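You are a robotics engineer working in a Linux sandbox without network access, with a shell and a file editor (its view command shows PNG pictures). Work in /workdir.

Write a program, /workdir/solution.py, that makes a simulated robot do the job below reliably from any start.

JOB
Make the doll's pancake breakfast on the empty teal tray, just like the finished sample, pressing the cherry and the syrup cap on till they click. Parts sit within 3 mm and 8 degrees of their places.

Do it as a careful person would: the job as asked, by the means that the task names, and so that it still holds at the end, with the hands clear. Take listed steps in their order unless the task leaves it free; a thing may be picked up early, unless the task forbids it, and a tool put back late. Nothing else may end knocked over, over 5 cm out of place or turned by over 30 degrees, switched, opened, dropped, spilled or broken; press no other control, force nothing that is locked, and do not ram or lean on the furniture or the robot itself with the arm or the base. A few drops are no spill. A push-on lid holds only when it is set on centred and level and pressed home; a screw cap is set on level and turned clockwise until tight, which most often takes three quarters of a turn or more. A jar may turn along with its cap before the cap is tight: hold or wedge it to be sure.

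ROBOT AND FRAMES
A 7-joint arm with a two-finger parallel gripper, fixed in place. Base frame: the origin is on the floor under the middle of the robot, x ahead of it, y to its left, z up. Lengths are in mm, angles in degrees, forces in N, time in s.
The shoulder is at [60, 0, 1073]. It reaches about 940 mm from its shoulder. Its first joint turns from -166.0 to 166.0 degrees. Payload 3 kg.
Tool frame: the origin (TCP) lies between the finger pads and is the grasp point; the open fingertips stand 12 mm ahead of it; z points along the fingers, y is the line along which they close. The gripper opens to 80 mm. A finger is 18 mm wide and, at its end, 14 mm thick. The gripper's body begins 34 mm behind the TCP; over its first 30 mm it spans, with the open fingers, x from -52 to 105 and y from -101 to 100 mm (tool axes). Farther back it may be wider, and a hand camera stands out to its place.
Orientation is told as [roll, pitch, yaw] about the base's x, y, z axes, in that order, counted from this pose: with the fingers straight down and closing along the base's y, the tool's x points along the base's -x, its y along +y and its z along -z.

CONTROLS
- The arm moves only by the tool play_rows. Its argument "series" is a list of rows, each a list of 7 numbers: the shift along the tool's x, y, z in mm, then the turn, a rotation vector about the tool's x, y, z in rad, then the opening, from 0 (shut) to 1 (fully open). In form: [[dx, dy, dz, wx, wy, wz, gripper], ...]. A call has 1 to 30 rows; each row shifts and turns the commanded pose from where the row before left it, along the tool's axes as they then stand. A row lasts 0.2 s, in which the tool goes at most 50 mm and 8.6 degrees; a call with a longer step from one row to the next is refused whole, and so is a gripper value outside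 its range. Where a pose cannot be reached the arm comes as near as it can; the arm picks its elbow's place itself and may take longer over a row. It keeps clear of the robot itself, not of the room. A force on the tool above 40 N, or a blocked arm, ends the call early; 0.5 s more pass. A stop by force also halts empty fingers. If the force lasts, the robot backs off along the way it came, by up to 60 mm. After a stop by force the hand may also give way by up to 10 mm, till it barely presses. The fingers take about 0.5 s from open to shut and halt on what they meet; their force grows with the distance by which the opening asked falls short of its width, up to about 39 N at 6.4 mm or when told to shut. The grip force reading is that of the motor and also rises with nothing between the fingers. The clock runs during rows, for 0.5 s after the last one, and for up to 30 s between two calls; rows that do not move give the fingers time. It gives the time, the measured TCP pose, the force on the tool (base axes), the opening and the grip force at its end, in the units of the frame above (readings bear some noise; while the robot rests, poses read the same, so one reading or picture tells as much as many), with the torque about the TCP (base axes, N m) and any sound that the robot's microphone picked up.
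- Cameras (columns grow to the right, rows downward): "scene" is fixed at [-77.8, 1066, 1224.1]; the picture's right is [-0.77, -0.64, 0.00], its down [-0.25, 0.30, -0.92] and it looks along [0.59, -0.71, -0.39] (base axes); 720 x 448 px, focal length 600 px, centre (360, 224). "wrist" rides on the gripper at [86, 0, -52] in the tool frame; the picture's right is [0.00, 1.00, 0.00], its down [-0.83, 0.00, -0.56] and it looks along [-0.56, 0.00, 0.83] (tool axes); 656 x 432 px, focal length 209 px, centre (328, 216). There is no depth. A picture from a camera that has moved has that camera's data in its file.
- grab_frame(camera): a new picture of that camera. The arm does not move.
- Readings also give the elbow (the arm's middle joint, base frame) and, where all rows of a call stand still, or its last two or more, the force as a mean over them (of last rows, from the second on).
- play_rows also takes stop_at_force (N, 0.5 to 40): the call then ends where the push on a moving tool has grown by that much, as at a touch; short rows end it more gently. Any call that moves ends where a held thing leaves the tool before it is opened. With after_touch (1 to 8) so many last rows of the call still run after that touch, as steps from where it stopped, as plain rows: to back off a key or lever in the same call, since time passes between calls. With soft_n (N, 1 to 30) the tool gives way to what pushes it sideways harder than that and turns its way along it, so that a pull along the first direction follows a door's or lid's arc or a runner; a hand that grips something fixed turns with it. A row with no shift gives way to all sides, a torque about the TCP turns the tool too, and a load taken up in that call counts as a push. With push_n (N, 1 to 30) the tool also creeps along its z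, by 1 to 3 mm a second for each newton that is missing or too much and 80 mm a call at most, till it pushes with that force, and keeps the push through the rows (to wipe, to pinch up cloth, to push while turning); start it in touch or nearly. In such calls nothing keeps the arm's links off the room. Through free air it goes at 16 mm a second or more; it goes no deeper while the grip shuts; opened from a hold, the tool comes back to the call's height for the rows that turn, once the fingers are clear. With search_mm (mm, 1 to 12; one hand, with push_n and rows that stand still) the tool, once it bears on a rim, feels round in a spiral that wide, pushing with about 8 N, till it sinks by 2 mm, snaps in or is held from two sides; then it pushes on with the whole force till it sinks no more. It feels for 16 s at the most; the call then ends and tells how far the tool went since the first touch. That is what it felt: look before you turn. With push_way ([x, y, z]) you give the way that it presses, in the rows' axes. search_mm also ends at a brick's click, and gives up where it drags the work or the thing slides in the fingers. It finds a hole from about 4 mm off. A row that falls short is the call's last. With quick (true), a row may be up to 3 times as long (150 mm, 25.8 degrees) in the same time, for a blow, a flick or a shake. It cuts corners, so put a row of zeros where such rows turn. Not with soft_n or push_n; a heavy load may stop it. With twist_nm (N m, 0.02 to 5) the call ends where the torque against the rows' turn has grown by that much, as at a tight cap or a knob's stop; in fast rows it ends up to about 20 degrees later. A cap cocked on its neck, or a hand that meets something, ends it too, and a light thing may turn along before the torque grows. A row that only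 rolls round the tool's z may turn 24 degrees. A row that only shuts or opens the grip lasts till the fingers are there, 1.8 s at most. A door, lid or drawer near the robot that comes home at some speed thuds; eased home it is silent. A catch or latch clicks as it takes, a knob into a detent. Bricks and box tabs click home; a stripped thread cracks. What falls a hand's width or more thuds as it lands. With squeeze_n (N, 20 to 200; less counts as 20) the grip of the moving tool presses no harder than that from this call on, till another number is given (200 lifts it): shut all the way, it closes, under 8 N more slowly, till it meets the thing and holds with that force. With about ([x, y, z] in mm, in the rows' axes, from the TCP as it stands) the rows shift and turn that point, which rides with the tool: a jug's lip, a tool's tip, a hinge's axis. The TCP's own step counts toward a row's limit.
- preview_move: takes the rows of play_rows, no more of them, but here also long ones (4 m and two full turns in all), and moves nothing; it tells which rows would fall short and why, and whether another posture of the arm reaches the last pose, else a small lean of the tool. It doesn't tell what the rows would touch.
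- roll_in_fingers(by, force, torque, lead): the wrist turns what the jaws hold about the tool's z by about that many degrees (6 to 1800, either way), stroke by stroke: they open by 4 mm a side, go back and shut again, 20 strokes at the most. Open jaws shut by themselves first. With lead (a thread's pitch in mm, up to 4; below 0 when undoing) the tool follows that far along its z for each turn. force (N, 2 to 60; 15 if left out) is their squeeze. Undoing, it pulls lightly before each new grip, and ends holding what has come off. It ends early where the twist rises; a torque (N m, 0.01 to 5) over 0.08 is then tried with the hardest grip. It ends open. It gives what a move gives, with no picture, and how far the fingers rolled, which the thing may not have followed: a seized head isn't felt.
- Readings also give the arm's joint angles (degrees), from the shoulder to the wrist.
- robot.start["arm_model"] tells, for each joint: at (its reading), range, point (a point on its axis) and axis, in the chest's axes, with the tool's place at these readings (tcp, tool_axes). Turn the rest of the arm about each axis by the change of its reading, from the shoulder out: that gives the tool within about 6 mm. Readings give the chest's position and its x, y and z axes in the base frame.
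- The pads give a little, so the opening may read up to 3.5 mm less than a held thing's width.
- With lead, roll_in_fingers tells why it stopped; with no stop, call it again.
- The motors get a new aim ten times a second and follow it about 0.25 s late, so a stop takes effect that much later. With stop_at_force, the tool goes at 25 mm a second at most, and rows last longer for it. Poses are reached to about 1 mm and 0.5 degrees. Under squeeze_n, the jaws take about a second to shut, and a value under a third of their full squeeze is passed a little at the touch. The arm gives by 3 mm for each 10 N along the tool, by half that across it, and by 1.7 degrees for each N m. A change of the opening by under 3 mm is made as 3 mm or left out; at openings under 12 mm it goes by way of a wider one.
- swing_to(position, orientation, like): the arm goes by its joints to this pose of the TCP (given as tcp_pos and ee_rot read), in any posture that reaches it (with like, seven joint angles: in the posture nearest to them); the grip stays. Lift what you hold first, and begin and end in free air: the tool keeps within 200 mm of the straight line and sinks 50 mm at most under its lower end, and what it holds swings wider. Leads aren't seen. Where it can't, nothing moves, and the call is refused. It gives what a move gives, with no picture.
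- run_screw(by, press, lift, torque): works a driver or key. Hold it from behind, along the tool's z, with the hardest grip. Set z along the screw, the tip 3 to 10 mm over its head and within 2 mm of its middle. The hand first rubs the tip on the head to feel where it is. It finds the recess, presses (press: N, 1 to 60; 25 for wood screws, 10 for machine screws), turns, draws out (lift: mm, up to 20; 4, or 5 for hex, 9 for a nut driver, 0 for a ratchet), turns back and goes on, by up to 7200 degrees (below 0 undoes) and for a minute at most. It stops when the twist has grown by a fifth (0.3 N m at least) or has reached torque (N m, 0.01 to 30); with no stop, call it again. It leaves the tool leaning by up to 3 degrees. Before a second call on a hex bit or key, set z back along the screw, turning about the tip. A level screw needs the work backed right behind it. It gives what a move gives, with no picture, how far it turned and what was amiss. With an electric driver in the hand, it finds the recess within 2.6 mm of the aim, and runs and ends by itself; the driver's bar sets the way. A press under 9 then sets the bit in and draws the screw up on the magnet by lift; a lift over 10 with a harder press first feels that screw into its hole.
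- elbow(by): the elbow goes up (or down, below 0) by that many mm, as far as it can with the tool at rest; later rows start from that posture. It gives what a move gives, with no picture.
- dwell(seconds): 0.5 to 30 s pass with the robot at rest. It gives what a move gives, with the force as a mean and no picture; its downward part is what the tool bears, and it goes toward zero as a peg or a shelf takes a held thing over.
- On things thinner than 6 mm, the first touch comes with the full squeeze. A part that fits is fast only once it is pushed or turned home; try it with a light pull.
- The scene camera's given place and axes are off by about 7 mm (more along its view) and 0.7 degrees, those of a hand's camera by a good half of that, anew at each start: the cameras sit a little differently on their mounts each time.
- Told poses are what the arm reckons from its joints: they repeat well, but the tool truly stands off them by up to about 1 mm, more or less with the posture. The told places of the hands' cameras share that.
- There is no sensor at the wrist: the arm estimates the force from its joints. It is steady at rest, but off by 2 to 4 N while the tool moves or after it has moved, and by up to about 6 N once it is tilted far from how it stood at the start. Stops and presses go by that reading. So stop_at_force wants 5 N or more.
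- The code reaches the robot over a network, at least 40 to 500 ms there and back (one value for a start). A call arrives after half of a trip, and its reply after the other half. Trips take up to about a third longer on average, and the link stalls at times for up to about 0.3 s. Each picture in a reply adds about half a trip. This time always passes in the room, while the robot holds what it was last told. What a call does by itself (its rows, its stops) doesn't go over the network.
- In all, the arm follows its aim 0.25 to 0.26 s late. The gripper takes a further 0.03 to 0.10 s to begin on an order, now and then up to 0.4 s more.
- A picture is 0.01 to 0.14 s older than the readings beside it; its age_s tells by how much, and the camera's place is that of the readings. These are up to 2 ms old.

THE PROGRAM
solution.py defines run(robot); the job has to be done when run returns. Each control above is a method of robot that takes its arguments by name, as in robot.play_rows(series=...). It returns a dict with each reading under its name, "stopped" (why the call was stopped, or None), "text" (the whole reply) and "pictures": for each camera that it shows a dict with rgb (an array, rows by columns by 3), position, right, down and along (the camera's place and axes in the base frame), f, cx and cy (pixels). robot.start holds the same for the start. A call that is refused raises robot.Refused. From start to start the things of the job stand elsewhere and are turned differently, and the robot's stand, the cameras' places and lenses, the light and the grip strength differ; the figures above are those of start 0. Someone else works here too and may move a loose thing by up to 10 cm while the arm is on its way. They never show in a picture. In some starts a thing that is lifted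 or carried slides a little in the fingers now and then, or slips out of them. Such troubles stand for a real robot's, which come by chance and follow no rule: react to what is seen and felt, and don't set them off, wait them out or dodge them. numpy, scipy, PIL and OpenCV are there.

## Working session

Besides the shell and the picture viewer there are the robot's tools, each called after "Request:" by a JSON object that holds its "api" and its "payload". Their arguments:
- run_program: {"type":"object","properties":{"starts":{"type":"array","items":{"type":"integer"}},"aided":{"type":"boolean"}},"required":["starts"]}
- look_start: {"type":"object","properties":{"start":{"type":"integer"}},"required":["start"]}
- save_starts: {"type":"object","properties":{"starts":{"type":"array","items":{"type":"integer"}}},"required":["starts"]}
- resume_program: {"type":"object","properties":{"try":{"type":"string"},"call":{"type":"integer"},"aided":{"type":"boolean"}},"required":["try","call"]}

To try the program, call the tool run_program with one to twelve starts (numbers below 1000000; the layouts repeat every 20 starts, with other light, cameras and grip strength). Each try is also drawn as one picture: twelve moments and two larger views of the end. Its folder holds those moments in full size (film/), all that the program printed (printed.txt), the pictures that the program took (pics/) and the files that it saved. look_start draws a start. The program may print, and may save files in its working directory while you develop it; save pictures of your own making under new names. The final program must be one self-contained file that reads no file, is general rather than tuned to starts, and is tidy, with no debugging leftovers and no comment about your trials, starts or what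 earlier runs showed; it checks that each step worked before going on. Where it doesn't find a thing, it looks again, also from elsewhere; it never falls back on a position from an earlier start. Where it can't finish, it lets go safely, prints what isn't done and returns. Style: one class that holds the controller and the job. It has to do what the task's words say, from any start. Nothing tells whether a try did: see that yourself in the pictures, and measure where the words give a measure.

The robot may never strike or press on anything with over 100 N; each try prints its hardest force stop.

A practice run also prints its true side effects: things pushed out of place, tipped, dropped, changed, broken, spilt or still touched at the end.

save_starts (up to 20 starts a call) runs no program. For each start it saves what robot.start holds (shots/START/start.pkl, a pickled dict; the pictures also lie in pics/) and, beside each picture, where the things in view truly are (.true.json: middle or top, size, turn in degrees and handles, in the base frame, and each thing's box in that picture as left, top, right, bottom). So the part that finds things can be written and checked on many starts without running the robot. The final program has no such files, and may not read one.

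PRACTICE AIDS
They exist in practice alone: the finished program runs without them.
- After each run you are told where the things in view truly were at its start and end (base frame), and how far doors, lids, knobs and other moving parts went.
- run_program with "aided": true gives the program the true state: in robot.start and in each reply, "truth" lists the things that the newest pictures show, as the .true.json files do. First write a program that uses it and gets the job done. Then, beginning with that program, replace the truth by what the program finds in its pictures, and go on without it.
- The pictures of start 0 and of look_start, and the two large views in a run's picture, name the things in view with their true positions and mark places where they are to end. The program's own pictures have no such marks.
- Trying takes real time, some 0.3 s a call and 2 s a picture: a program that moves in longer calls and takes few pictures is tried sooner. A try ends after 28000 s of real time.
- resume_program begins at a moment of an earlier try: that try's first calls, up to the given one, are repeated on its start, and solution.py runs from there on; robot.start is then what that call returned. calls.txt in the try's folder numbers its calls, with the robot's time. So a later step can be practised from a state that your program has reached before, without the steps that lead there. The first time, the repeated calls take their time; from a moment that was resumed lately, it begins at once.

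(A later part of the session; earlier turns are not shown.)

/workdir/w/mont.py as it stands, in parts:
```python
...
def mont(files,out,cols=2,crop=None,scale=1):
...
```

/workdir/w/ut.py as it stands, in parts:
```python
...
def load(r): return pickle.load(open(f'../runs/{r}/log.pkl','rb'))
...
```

```bash
cd /workdir; grep -h "limit" runs/007_start7/printed.txt | cut -c1-260 | head -2; grep -B4 "limit" runs/007_start7/printed.txt | head -4 | cut -c1-150;  python3 - <<'EOF'
import re,numpy as np,glob
for f in sorted(glob.glob('runs/007_*/printed.txt')):
    cur={};n=0;ws=[]
    for l in open(f):
        m=re.match(r'\s+T (\w+) (.*?) \[(.*?)\] tilt (\d+) \[.*\] (\S+) (\S+)',l)
        if 'heard' in l: print(f,l[:200])
        if not m: 
            if re.match(r'\s+T',l): print(f,l.strip())
            continue
        tag,name,p,tilt,w,F=m.groups(); p=np.array(p.split(),float)
        if tag=='grip':
            g=p;n+=1
            if 'foam' in name: ws.append((float(w),float(F)))
        elif tag not in('pre','end'):
            if np.abs(p-g).max()>1.7 or int(tilt)>3: print(f,name,tag,(p-g).round(1),tilt,w,F)
    print(f,n,ws)
EOF
```

```text
go [426. 300. 773.] err [0.  0.3 0. ] [-0.07  0.07 -0.3 ] F [0.0, 0.0, 0.1] w 68.0 0.1 stopped in row 3: the force on the tool passed its limit at 40 N (the readings are from after the stop); the commanded pose is now the measured one t 39.7 ['stops so far: 1,
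go [426. 300. 830.] err [-0.8  0.   0.2] [0.07 0.35 0.1 ] F [0.4, -1.6, 1.9] w 68.0 0.0 None t 35.0 []
   T pre large foam pancake [-0.8 -0.9 66.2] tilt 0 [426.0, 300.0, 764.0] 68.0 0.0
go [426. 300. 830.] err [-0.1 -0.5  0.6] [-0.21 -0.07  0.1 ] F [-0.1, -0.5, 1.1] w 68.0 0.0 None t 36.7 []
go [426. 300. 783.] err [ 0.2  0.4 -0.5] [ 0.35 -0.07  0.2 ] F [1.2, -1.2, 0.9] w 68.0 0.0 None t 38.0 []
runs/007_start1/printed.txt small foam pancake carry [ 0.2 -0.6  1.8] 0 32.0 2.7
runs/007_start1/printed.txt 12 [(48.1, 2.5), (40.3, 1.8), (32.2, 2.4), (29.9, 5.5), (23.7, 2.4)]
runs/007_start14/printed.txt medium foam pancake lift2 [ -0.3  -0.2 117.9] 0 39.6 0.0
runs/007_start14/printed.txt medium foam pancake carry [ 138.1 -144.7  117.3] 0 39.6 0.0
runs/007_start14/printed.txt medium foam pancake back [  0.    1.  117.3] 0 39.6 0.0
runs/007_start14/printed.txt medium foam pancake low [-1.4  0.7  9.5] 0 39.6 0.1
runs/007_start14/printed.txt doll egg cup lift1 [ 0.5  0.  -0.4] 4 22.8 25.8
runs/007_start14/printed.txt 10 [(48.0, 1.8), (40.6, 1.7), (32.2, 2.8), (31.2, 3.9)]
runs/007_start18/printed.txt foam cream swirl carry [-0.6  0.4  0.5] 4 23.8 3.0
runs/007_start18/printed.txt foam cream swirl back [-0.7 -0.2  0.3] 4 23.8 2.3
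runs/007_start18/printed.txt 11 [(48.7, 1.8), (40.3, 2.2), (31.9, 0.1), (32.9, 2.2), (23.8, 2.4)]
runs/007_start2/printed.txt small foam pancake lift1 [ 0.  -0.1 27.7] 0 33.2 0.1
runs/007_start2/printed.txt small foam pancake lift2 [  0.5  -0.5 117.1] 0 33.2 0.0
runs/007_start2/printed.txt small foam pancake carry [148.   55.6 117.7] 0 33.2 0.2
runs/007_start2/printed.txt small foam pancake back [  0.5   0.4 117.5] 0 33.2 0.0
runs/007_start2/printed.txt small foam pancake low [-0.4  0.6 10.5] 0 33.2 0.0
runs/007_start2/printed.txt 12 [(48.5, 1.7), (39.5, 2.7), (30.2, 4.4), (32.8, 1.9), (23.3, 2.6)]
runs/007_start3/printed.txt medium foam pancake low [-3.4 -0.6 10.3] 0 40.0 0.2
runs/007_start3/printed.txt 12 [(48.2, 1.8), (40.1, 0.8), (40.5, 1.4), (32.6, 2.1), (32.0, 3.3), (23.9, 2.6)]
runs/007_start4/printed.txt foam cream swirl lift1 [ 0.1 -0.2 -0.1] 5 23.7 2.7
runs/007_start4/printed.txt foam cream swirl lift2 [-0.6 -0.2  0.1] 5 23.7 3.0
runs/007_start4/printed.txt foam cream swirl carry [ 0.1  0.4 -0.1] 6 23.7 2.3
runs/007_start4/printed.txt foam cream swirl back [ 0.  -0.2  0.6] 5 23.7 3.0
runs/007_start4/printed.txt foam cream swirl low [-0.4  0.2  0.5] 5 23.7 3.1
runs/007_start4/printed.txt 12 [(48.6, 1.3), (40.5, 2.0), (32.4, 2.7), (32.4, 0.0), (23.7, 2.5)]
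runs/007_start7/printed.txt small foam pancake lift1 [-0.3 -0.3 13.4] 0 31.9 0.2
runs/007_start7/printed.txt small foam pancake lift2 [ -0.8  -0.5 116.9] 0 31.9 0.0
runs/007_start7/printed.txt small foam pancake carry [ 312.4 -135.3  115.8] 0 31.9 0.1
runs/007_start7/printed.txt small foam pancake back [ -1.4   0.  118.4] 0 31.9 0.1
runs/007_start7/printed.txt small foam pancake low [-0.9  1.2  9.8] 0 31.9 0.1
runs/007_start7/printed.txt small foam pancake lift1 [-0.2  0.2 26.2] 0 32.1 0.1
runs/007_start7/printed.txt small foam pancake lift2 [-1.00e-01 -8.00e-01  1.16e+02] 0 32.1 0.1
runs/007_start7/printed.txt small foam pancake carry [ 310.6 -133.1  118. ] 0 32.1 0.2
runs/007_start7/printed.txt small foam pancake back [  1.    0.2 114.5] 0 32.1 0.1
runs/007_start7/printed.txt small foam pancake low [-1.2  0.4  9.6] 0 32.1 0.0
runs/007_start7/printed.txt foam cream swirl lift1 [ 0.8 -0.1 -0.5] 4 22.0 5.0
runs/007_start7/printed.txt foam cream swirl lift2 [ 0.9  0.1 -0.8] 4 22.0 5.2
runs/007_start7/printed.txt foam cream swirl back [-0.1 -0.3 -0.2] 4 22.0 5.4
runs/007_start7/printed.txt foam cream swirl low [ 0.7  0.  -0.7] 4 22.0 5.2
runs/007_start7/printed.txt 12 [(47.7, 2.7), (40.3, 3.0), (32.8, 1.1), (29.1, 0.6), (22.0, 5.2)]
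runs/007_start8/printed.txt small foam pancake lift2 [  1.4  -0.4 117.3] 0 31.9 0.0
runs/007_start8/printed.txt small foam pancake carry [ 212. -192.  117.] 0 31.9 0.0
runs/007_start8/printed.txt small foam pancake back [  1.5  -0.4 116.8] 0 31.9 0.0
runs/007_start8/printed.txt small foam pancake low [ 0.  -1.5 10.1] 0 31.9 0.1
runs/007_start8/printed.txt foam cream swirl lift1 [ 0.6  0.7 -0.6] 5 23.5 3.7
runs/007_start8/printed.txt foam cream swirl lift2 [ 0.7  0.5 -0.5] 5 23.5 3.2
runs/007_start8/printed.txt foam cream swirl carry [ 0.9 -0.3 -0.2] 5 23.5 3.2
runs/007_start8/printed.txt foam cream swirl back [ 0.3 -0.2 -0.2] 5 23.5 4.2
runs/007_start8/printed.txt foam cream swirl low [ 1.1 -0.3 -1.1] 5 23.5 3.2
runs/007_start8/printed.txt 13 [(48.3, 2.0), (39.4, 1.6), (32.1, 2.6), (32.7, 2.4), (23.2, 2.2)]
```

```bash
cd /workdir; ls; ls w runs; cat w/base.py; cat w/kin.py; cat w/ut.py; cat w/mont.py
```

```text
pics
runs
shots
solution.py
start0
w
runs:
002_start10
003_start0
004_start10
005_start10
006_start10
007_start1
007_start14
007_start18
007_start2
007_start3
007_start4
007_start7
007_start8

w:
a.png
b.png
ba.py
ba10.pkl
ba10b.pkl
base.py
exp1.py
exp2.py
kin.py
m0.png
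m1.png
m2.png
m3.png
mont.py
t1.py
t2.py
ut.py
import numpy as np, pickle, time, math
from scipy.spatial.transform import Rotation as Rot
R0=np.diag([-1.,1,-1])
def rot_of(e): return Rot.from_euler('xyz',e,degrees=True).as_matrix()@R0
def ori(yaw,pitch=0,roll=0): return rot_of([roll,pitch,yaw])
CAM=np.array([86.,0,-52.4])
class B:
    def __init__(s,robot):
        s.r=robot; s.upd(robot.start); s.g=min(1.0,robot.start['gripper_width']/80); s.log=[]
        if s.g>.98: s.g=1.
        s.Rw=s.R
    def upd(s,o):
        s.o=o
        if 'tcp_pos' in o:
            s.p=np.array(o['tcp_pos'],float); s.R=rot_of(o['ee_rot'])
    def rows(s,p,R,g,step=45,ang=8):
        p0=s.p; Ra=s.R
        rv=Rot.from_matrix(Ra.T@R).as_rotvec()
        n=max(1,int(math.ceil(max(np.linalg.norm(p-p0)/step,np.degrees(np.linalg.norm(rv))/ang))))
        out=[]
        for i in range(n):
            Ri=Ra@Rot.from_rotvec(rv*i/n).as_matrix()
            out.append([float(x) for x in (*(Ri.T@(p-p0)/n),*(rv/n),g)])
        return out
    def go(s,p,R=None,g=None,step=45,tail=0,**kw):
        p=np.array(p,float); R=s.Rw if R is None else R
        s.Rw=R
        if g is not None: s.g=g
        rows=s.rows(p,R,s.g,step)+[[0,0,0,0,0,0,s.g]]*tail
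        for i in range(0,len(rows),30):
            t=time.time()
            o=s.r.play_rows(series=rows[i:i+30],**kw); s.upd(o)
            if o['stopped']: break
        ex=[l for l in o['text'].split('\n') if l.split(':')[0] not in ('clock','tcp_pos','ee_rot','ft_force','torque','gripper_width','finger_force','joint angles','elbow',"joints allow a turn about the tool's z of",'chest position','chest axes')]
        print('go',np.round(p,1),'err',np.round(s.p-p,2),np.round(np.degrees(Rot.from_matrix(s.R@R.T).as_rotvec()),2),'F',o['ft_force'],'w',o['gripper_width'],o['finger_force'],o['stopped'],'t',o['clock'],ex)
        return o
    def grip(s,w,**kw):
        s.g=w/80
        o=s.r.play_rows(series=[[0,0,0,0,0,0,s.g]]*2,**kw); s.upd(o)
        print('grip',w,o['gripper_width'],o['finger_force'],o['ft_force'],o['tcp_pos'],o['stopped'],o['clock'])
        return o
    def shot(s,tag='',cam='wrist'):
        o=s.r.grab_frame(camera=cam)
        pic=o['pictures'][cam]
        s.log.append(dict(tag=tag,pic=pic,p=s.p.copy(),R=s.R.copy(),o={k:v for k,v in o.items() if k!='pictures'},last={k:v for k,v in s.o.items() if k!='pictures'}))
        return o
    def look(s,target,yaw,dist,tilt,tag=''):
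        "camera axis through target, tilt from vertical"
        R=ori(yaw,34.1-tilt)
        ax=R@np.array([-0.5608,0,0.828])
        s.go(np.array(target)-ax*dist-R@CAM,R,tail=1)
        return s.shot(tag)
    def save(s,n='log.pkl'): pickle.dump(s.log,open(n,'wb'))
import numpy as np, pickle
from scipy.spatial.transform import Rotation as Rot
from base import *
class Arm:
    def __init__(s,st):
        m=st['arm_model']; s.q0=np.radians(m['at']); s.lim=np.radians(m['range']); c=np.array(st['chest position'])
        s.pt=np.array(m['point'])+c; s.ax=np.array(m['axis']); s.ax/=np.linalg.norm(s.ax,axis=1)[:,None]
        s.p0=np.array(m['tcp'])+c; s.R0=np.array(m['tool_axes']).T
    def fk(s,q):
        R=np.eye(3); t=np.zeros(3); A=[];P=[]
        for i in range(7):
            A.append(R@s.ax[i]); P.append(R@s.pt[i]+t)
            Ri=Rot.from_rotvec(s.ax[i]*(q[i]-s.q0[i])).as_matrix()
            t=t+R@(s.pt[i]-Ri@s.pt[i]); R=R@Ri
        p=R@s.p0+t; A=np.array(A);P=np.array(P)
        return p,R@s.R0,np.vstack([np.cross(A,p-P).T,A.T*300])
    def ik(s,p,R,q):
        q=q.copy()
        for _ in range(200):
            pp,RR,J=s.fk(q)
            e=np.r_[p-pp,300*Rot.from_matrix(R@RR.T).as_rotvec()]
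            if np.linalg.norm(e)<.1: break
            d=J.T@np.linalg.solve(J@J.T+100*np.eye(6),e)
            q=np.clip(q+d*min(1,.3/np.abs(d).max()),s.lim[:,0],s.lim[:,1])
        return q,np.linalg.norm(e)
if __name__=='__main__':
    st=pickle.load(open('../shots/0/start.pkl','rb')); a=Arm(st)
    for flip in (0,90,180):
      for z in (770,820,880):
        out=[]
        for lean in (-20,-10,0,5,10,15,20,25,30):
            q=a.q0.copy(); q[0]=0; q[6]=-np.radians(flip)
            for r in range(600,1000,5):
                R=Rot.from_euler('y',-lean,degrees=True).as_matrix()@ori(flip)
                q2,e=a.ik(np.array([60+r,0,z]),R,q)
                if e>1: break
                q=q2
            out.append((lean,r-5,int(np.degrees(q[3]))))
        print(flip,z,out)
import numpy as np, pickle, cv2
from mont import mont
def load(r): return pickle.load(open(f'../runs/{r}/log.pkl','rb'))
def proj(pic,P):
    d=np.array(P,float)-pic['position']; z=d@pic['along']
    return np.stack([pic['cx']+pic['f']*(d@pic['right'])/z, pic['cy']+pic['f']*(d@pic['down'])/z],-1)
def ortho(pic,c,yaw,z,hx,hy,s=4):
    a=np.radians(yaw); u=np.array([np.cos(a),np.sin(a),0]); v=np.array([-np.sin(a),np.cos(a),0])
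    X,Y=np.meshgrid(np.arange(-hx,hx,1/s),np.arange(hy,-hy,-1/s))
    P=np.array([c[0],c[1],z])+X[...,None]*u+Y[...,None]*v
    m=(proj(pic,P)-.5).astype('float32')
    return cv2.remap(pic['rgb'],m[...,0],m[...,1],cv2.INTER_CUBIC)
import sys
from PIL import Image
def mont(files,out,cols=2,crop=None,scale=1):
    ims=[Image.open(f).convert('RGB') if isinstance(f,str) else Image.fromarray(f) for f in files]
    if crop: ims=[i.crop(crop) for i in ims]
    if scale!=1: ims=[i.resize((int(i.width*scale),int(i.height*scale)),Image.BICUBIC) for i in ims]
    w=max(i.width for i in ims);h=max(i.height for i in ims)
    W=Image.new('RGB',(w*cols,h*((len(ims)+cols-1)//cols)))
    for k,i in enumerate(ims): W.paste(i,((k%cols)*w,(k//cols)*h))
    W.save(out)
```

```bash
cd /workdir; cat w/exp2.py; cat w/ba.py
```

```text
def run(robot):
    b=B(robot)
    tr=robot.start['truth']
    b.log.append(dict(tag='start',start=robot.start))
    T=np.array([*tr[0]['centre'][:2],760.]); ty=tr[0]['yaw']; a=np.radians(ty)
    u=np.array([np.cos(a),np.sin(a),0]); v=np.array([-np.sin(a),np.cos(a),0]); Z=np.array([0,0,1.])
    az=lambda p: np.degrees(np.arctan2(p[1],p[0]-60))
    def camat(c,yaw,pitch,tag):
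        R=ori(yaw,pitch); b.go(c-R@CAM,R,tail=1); b.shot(tag)
    for uu in (-200,0,170,330):
        c=T+u*uu-v*130+Z*220
        camat(c,az(c),15,'survey')
    for rel,w in ((-60,80),(30,20),(110,50),(190,80)):
        b.go(T+Z*120,ori(az(T)+rel),g=w/80,tail=1); b.shot('calib')
    b.go(T+Z*130,ori(az(T)+90))
    n=0
    for k,t in enumerate(tr[1:]):
        c=np.array([*t['centre'][:2],760.]); w=t['size'][0]
        if np.linalg.norm(c[:2]-[60,0])>770 or (c-T)@u<-100 : continue
        print('=====',t['name'],t['centre'])
        def tell(tag):
            x=b.o['truth']; x=[y for y in x if y['name']==t['name']]
            if not x: print('   T',tag,None); return None
            x=min(x,key=lambda y:np.linalg.norm(np.array(y['centre'])[:2]-b.p[:2]))
            print('   T',tag,t['name'],(b.R.T@(np.array(x['centre'])-b.p)).round(1),'tilt',x['tilt'],x['centre'],b.o['gripper_width'],b.o['finger_force']); return x
        yaw=ty+180 if (c-T)@u>-60 else az(c)
        if (c-T)@u<130: yaw=ty+90
        b.go(c+Z*130,ori(yaw),g=min(1,(w+16)/80)); b.go(c+Z*70,ori(yaw),tail=1); b.shot('pre '+t['name'])
        x=tell('pre')
        if x is None: b.go(c+Z*130); continue
        c=np.array([*x['centre'][:2],760.]); b.go(c+Z*70)
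        tip=1 if 'foam' in t['name'] else 3 if 'err' in t['name'] else 8
        b.go(c+Z*(tip+12+10)); b.go(c+Z*(tip+12),step=4)
        b.grip(w-4 if 'foam' in t['name'] else w-6); tell('grip')
        b.go(c+Z*40,step=20); tell('lift1')
        b.go(c+Z*130,step=30); tell('lift2')
        b.go(T+Z*130,ori(ty+135),step=40); tell('carry')
        if k%2==0: b.shot('held '+t['name'])
        b.go(c+Z*130,ori(yaw),step=40); tell('back')
        b.go(c+Z*(tip+12+10),step=30); tell('low')
        b.go(c+Z*(tip+12),step=3,stop_at_force=6); b.grip(w+10); b.go(c+Z*130); tell('end')
    b.shot('end','scene')
    b.save()
from ut import *
from scipy.optimize import least_squares
from scipy.spatial.transform import Rotation as Rot
from scipy.ndimage import gaussian_filter1d
import sys
A=np.radians(34.1)
def camM(pic): return np.array([pic['right'],pic['down'],pic['along']]).T
def ortho_n(M):
    U,_,V=np.linalg.svd(M); return U@V
M0=dict(px=-55,py=0,pr=40,pz=8, r1x=16,r1y=40,r1r=14,r2x=84,r2y=40,r2r=14,r3x=50,r3y=2,r3r=14,rz=8, u0=-1,u1=98,v0=-55,v1=-30,sz=7, hu=110,hv=65,hz=12,k1=0,df=0)
def model(m):
    P=[];N=[];K=[]
    def circ(cx,cy,r,z,n,k):
        a=np.linspace(0,2*np.pi,n,endpoint=False); nn=np.c_[np.cos(a),np.sin(a),0*a]
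        P.append(np.array([cx,cy,z])+r*nn); N.append(nn); K.extend([k]*n)
    def rect(u0,u1,v0,v1,z,nu,nv,k):
        for a,b,nn,n in (((u0,v0),(u1,v0),(0,-1,0),nu),((u0,v1),(u1,v1),(0,1,0),nu),((u0,v0),(u0,v1),(-1,0,0),nv),((u1,v0),(u1,v1),(1,0,0),nv)):
            t=(np.arange(n)+1)/(n+1); P.append(np.c_[np.outer(1-t,a)+np.outer(t,b),np.full(n,z)]); N.append(np.tile(nn,(n,1))); K.extend([k]*n)
    circ(m['px'],m['py'],m['pr'],m['pz'],72,0)
    for i in '123': circ(m[f'r{i}x'],m[f'r{i}y'],m[f'r{i}r'],m['rz'],24,1)
    rect(m['u0'],m['u1'],m['v0'],m['v1'],m['sz'],24,6,2)
    rect(-m['hu'],m['hu'],-m['hv'],m['hv'],m['hz'],30,18,3)
    return np.vstack(P),np.vstack(N).astype(float),np.array(K)
def cam(pic,mount,dv):
    M=ortho_n(camM(pic)); return pic['position']+M@mount[:3]+dv[:3], Rot.from_rotvec(dv[3:]/100).as_matrix()@M@Rot.from_rotvec(mount[3:]/100).as_matrix()
def place(P,t):
    return Rot.from_euler('z',t[3],degrees=True).apply(P)+t[:3]
def pr(P,c,M,f,m):
    d=(P-c)@M; x=d[:,:2]/d[:,2:]
    x=x*(1+m['k1']/100*(x**2).sum(1,keepdims=True))
    return x*(f+m['df'])+[327.5,215.5]
def samp(img,uv):
    uv=uv.astype('float32'); return cv2.remap(img,uv[...,0],uv[...,1],cv2.INTER_CUBIC,borderMode=cv2.BORDER_REPLICATE)
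def measure(pic,c,M,t,m,rng):
    P,N,K=model(m); Pw=place(P,t); Nw=place(N,t)-t[:3]; Tw=np.cross([0,0,1],Nw)
    f=pic['f']; uv=pr(Pw,c,M,f,m); tg=pr(Pw+Tw*.1,c,M,f,m)-uv; tg/=np.linalg.norm(tg,axis=1)[:,None]
    n=np.c_[tg[:,1],-tg[:,0]]; o=pr(Pw+Nw*.1,c,M,f,m)-uv; sc=(n*o).sum(1); n*=np.sign(sc)[:,None]; sc=np.abs(sc)*10
    rgb=pic['rgb'].astype('float32'); s=np.arange(-rng-4,rng+4.01,.25)
    G=uv[:,None]+s[None,:,None]*n[:,None]
    pf=sum(samp(rgb,G+k*tg[:,None]) for k in (-1,0,1))/3
    ch=(pf[...,0]-pf[...,1])/(pf.mean((1,2))[:,None]+20)
    ridge=-gaussian_filter1d(ch,4,axis=1,order=2)*16*2; step=gaussian_filter1d(ch,3,axis=1,order=1)*4*2
    ridge2=-gaussian_filter1d(ch,6,axis=1,order=2)*36*2
    R=np.where(K[:,None]==0,ridge,np.where(K[:,None]==1,ridge2,np.where(K[:,None]==2,-step,step)))
    R[:,np.abs(s)>rng]=-9
    j=R.argmax(1); i=np.arange(len(j)); a,b,cc=R[i,j-1],R[i,j],R[i,j+1]
    ok=(a>-9)&(cc>-9)&(b>.04)&(uv[:,0]>6)&(uv[:,0]<650)&(uv[:,1]>6)&(uv[:,1]<385)&((Pw-c)@M[:,2]>20)
    ok&=~((K==3)&(((c-Pw)*Nw).sum(1)>0))
    ok&=~((uv[:,1]>265)&(np.abs(uv[:,0]-328)>70)&(np.abs(uv[:,0]-328)<130+(uv[:,1]-265)))
    d=s[j]+.25*.5*(a-cc)/(a-2*b+cc-1e-9)
    return np.where(ok)[0],(uv+d[:,None]*n)[ok],n[ok]
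def run(pics,t,m,free,mount=np.zeros(6),sig=(.3,.1),rngs=(9,6,4,3,2,2),show=True):
    nv=len(pics); dv=np.zeros((nv,6)); m=dict(m); t=np.array(t,float)
    for it,rng in enumerate(rngs):
        obs=[measure(p,*cam(p,mount,dv[i]),t,m,rng) for i,p in enumerate(pics)]
        fr=free if it>=2 else []
        def unpack(x):
            mm=dict(m); mm.update(zip(fr,x[10:10+len(fr)])); return x[:4],x[4:10],mm,x[10+len(fr):].reshape(nv,6)
        def res(x):
            t,mo,mm,dv=unpack(x); Pw=place(model(mm)[0],t); r=[]
            for i,p in enumerate(pics):
                k,q,n=obs[i]; e=((pr(Pw[k],*cam(p,mo,dv[i]),p['f'],mm)-q)*n).sum(1); s_=max(.25,rng/8)
                r.append(np.sign(e)*np.sqrt(np.log1p((e/s_)**2)))
            return np.concatenate(r+[(dv/np.r_[[sig[0]]*3,[sig[1]]*3]).ravel()*(2 if it>=2 else 20)])
        x=least_squares(res,np.r_[t,mount,[m[k] for k in fr],dv.ravel()],max_nfev=12).x
        t,mount,m,dv=unpack(x)
    if show:
        print('tray',t.round(2),'mount',mount.round(2)); print({k:round(float(v),2) for k,v in m.items()}); print(dv.round(2))
        P,N,K=model(m); Pw=place(P,t); E=[];KK=[]
        for i,p in enumerate(pics):
            k,q,n=obs[i]; E.append(((pr(Pw[k],*cam(p,mount,dv[i]),p['f'],m)-q)*n).sum(1)); KK.append(K[k])
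        E=np.concatenate(E);KK=np.concatenate(KK)
        print([(k,int((KK==k).sum()),round(1.48*np.median(np.abs(E[KK==k])),3)) for k in range(4)])
    return t,mount,m,dv
if __name__=='__main__':
    L=load('004_start10'); pics=[L[i]['pic'] for i in [1]+list(range(8,26))]
    t,mo,m,dv=run(pics[:11],[411,406,760,-46],M0,[],show=True)
    free=[k for k in M0 if k not in ('hz',)]
    t,mo,m,dv=run(pics,t,m,free,mo,rngs=(4,3,3,2,2))
    pickle.dump((t,mo,m,dv),open('ba10.pkl','wb'))
```

View /workdir/start0/pics/000_scene.png

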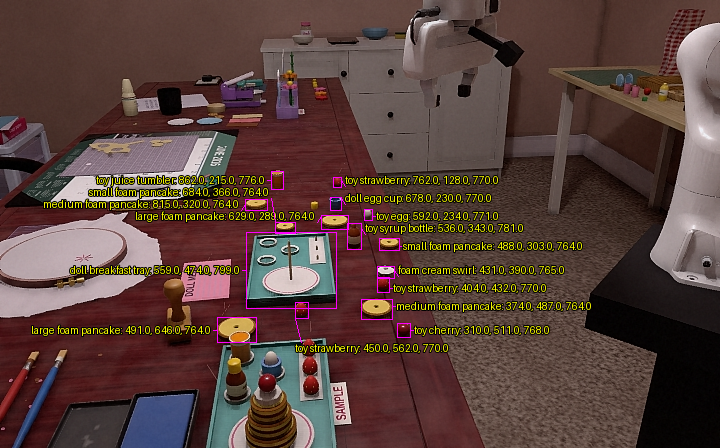

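```bash
cd /workdir/w; cat > t3.py <<'E'
from ut import *
for r in (1,2,3,4,7,8,14,18):
    L=load(f'007_start{r}')
    print(r,[l['tag'] for l in L][1:])
L=load('007_start1')
mont([l['pic']['rgb'] for l in L[1:5]],'a.png',2,scale=1.5)
L=load('007_start14')
mont([l['pic']['rgb'] for l in L[1:5]],'b.png',2,scale=1.5)
E
python t3.py | cut -c1-400
```

```text
1 ['survey', 'survey', 'survey', 'survey', 'calib', 'calib', 'calib', 'calib', 'pre large foam pancake', 'pre medium foam pancake', 'held medium foam pancake', 'pre small foam pancake', 'held small foam pancake', 'pre small foam pancake', 'pre foam cream swirl', 'held foam cream swirl', 'pre toy strawberry', 'pre toy strawberry', 'held toy strawberry', 'pre toy strawberry', 'pre doll egg cup', 'he
2 ['survey', 'survey', 'survey', 'survey', 'calib', 'calib', 'calib', 'calib', 'pre large foam pancake', 'pre medium foam pancake', 'held medium foam pancake', 'pre small foam pancake', 'held small foam pancake', 'pre small foam pancake', 'pre foam cream swirl', 'held foam cream swirl', 'pre toy strawberry', 'pre toy strawberry', 'held toy strawberry', 'pre toy strawberry', 'pre doll egg cup', 'he
3 ['survey', 'survey', 'survey', 'survey', 'calib', 'calib', 'calib', 'calib', 'pre large foam pancake', 'pre medium foam pancake', 'held medium foam pancake', 'pre medium foam pancake', 'pre small foam pancake', 'held small foam pancake', 'pre small foam pancake', 'pre foam cream swirl', 'held foam cream swirl', 'pre toy strawberry', 'pre doll egg cup', 'held doll egg cup', 'pre toy egg', 'pre to
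4 ['survey', 'survey', 'survey', 'survey', 'calib', 'calib', 'calib', 'calib', 'pre large foam pancake', 'pre medium foam pancake', 'held medium foam pancake', 'pre small foam pancake', 'held small foam pancake', 'pre small foam pancake', 'pre foam cream swirl', 'held foam cream swirl', 'pre toy strawberry', 'pre toy strawberry', 'held toy strawberry', 'pre toy strawberry', 'pre doll egg cup', 'he
7 ['survey', 'survey', 'survey', 'survey', 'calib', 'calib', 'calib', 'calib', 'pre large foam pancake', 'pre medium foam pancake', 'held medium foam pancake', 'pre small foam pancake', 'held small foam pancake', 'pre small foam pancake', 'pre foam cream swirl', 'held foam cream swirl', 'pre toy strawberry', 'pre toy strawberry', 'held toy strawberry', 'pre toy strawberry', 'pre doll egg cup', 'he
8 ['survey', 'survey', 'survey', 'survey', 'calib', 'calib', 'calib', 'calib', 'pre large foam pancake', 'pre medium foam pancake', 'held medium foam pancake', 'pre small foam pancake', 'held small foam pancake', 'pre small foam pancake', 'pre foam cream swirl', 'held foam cream swirl', 'pre toy strawberry', 'pre toy strawberry', 'held toy strawberry', 'pre toy strawberry', 'pre doll egg cup', 'he
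14 ['survey', 'survey', 'survey', 'survey', 'calib', 'calib', 'calib', 'calib', 'pre large foam pancake', 'pre medium foam pancake', 'held medium foam pancake', 'pre small foam pancake', 'held small foam pancake', 'pre small foam pancake', 'pre toy strawberry', 'held toy strawberry', 'pre toy strawberry', 'pre doll egg cup', 'held doll egg cup', 'pre toy egg', 'pre toy juice tumbler', 'held toy ju
18 ['survey', 'survey', 'survey', 'survey', 'calib', 'calib', 'calib', 'calib', 'pre large foam pancake', 'pre medium foam pancake', 'held medium foam pancake', 'pre small foam pancake', 'held small foam pancake', 'pre small foam pancake', 'pre foam cream swirl', 'held foam cream swirl', 'pre toy strawberry', 'held toy strawberry', 'pre toy strawberry', 'pre doll egg cup', 'held doll egg cup', 'pr
```

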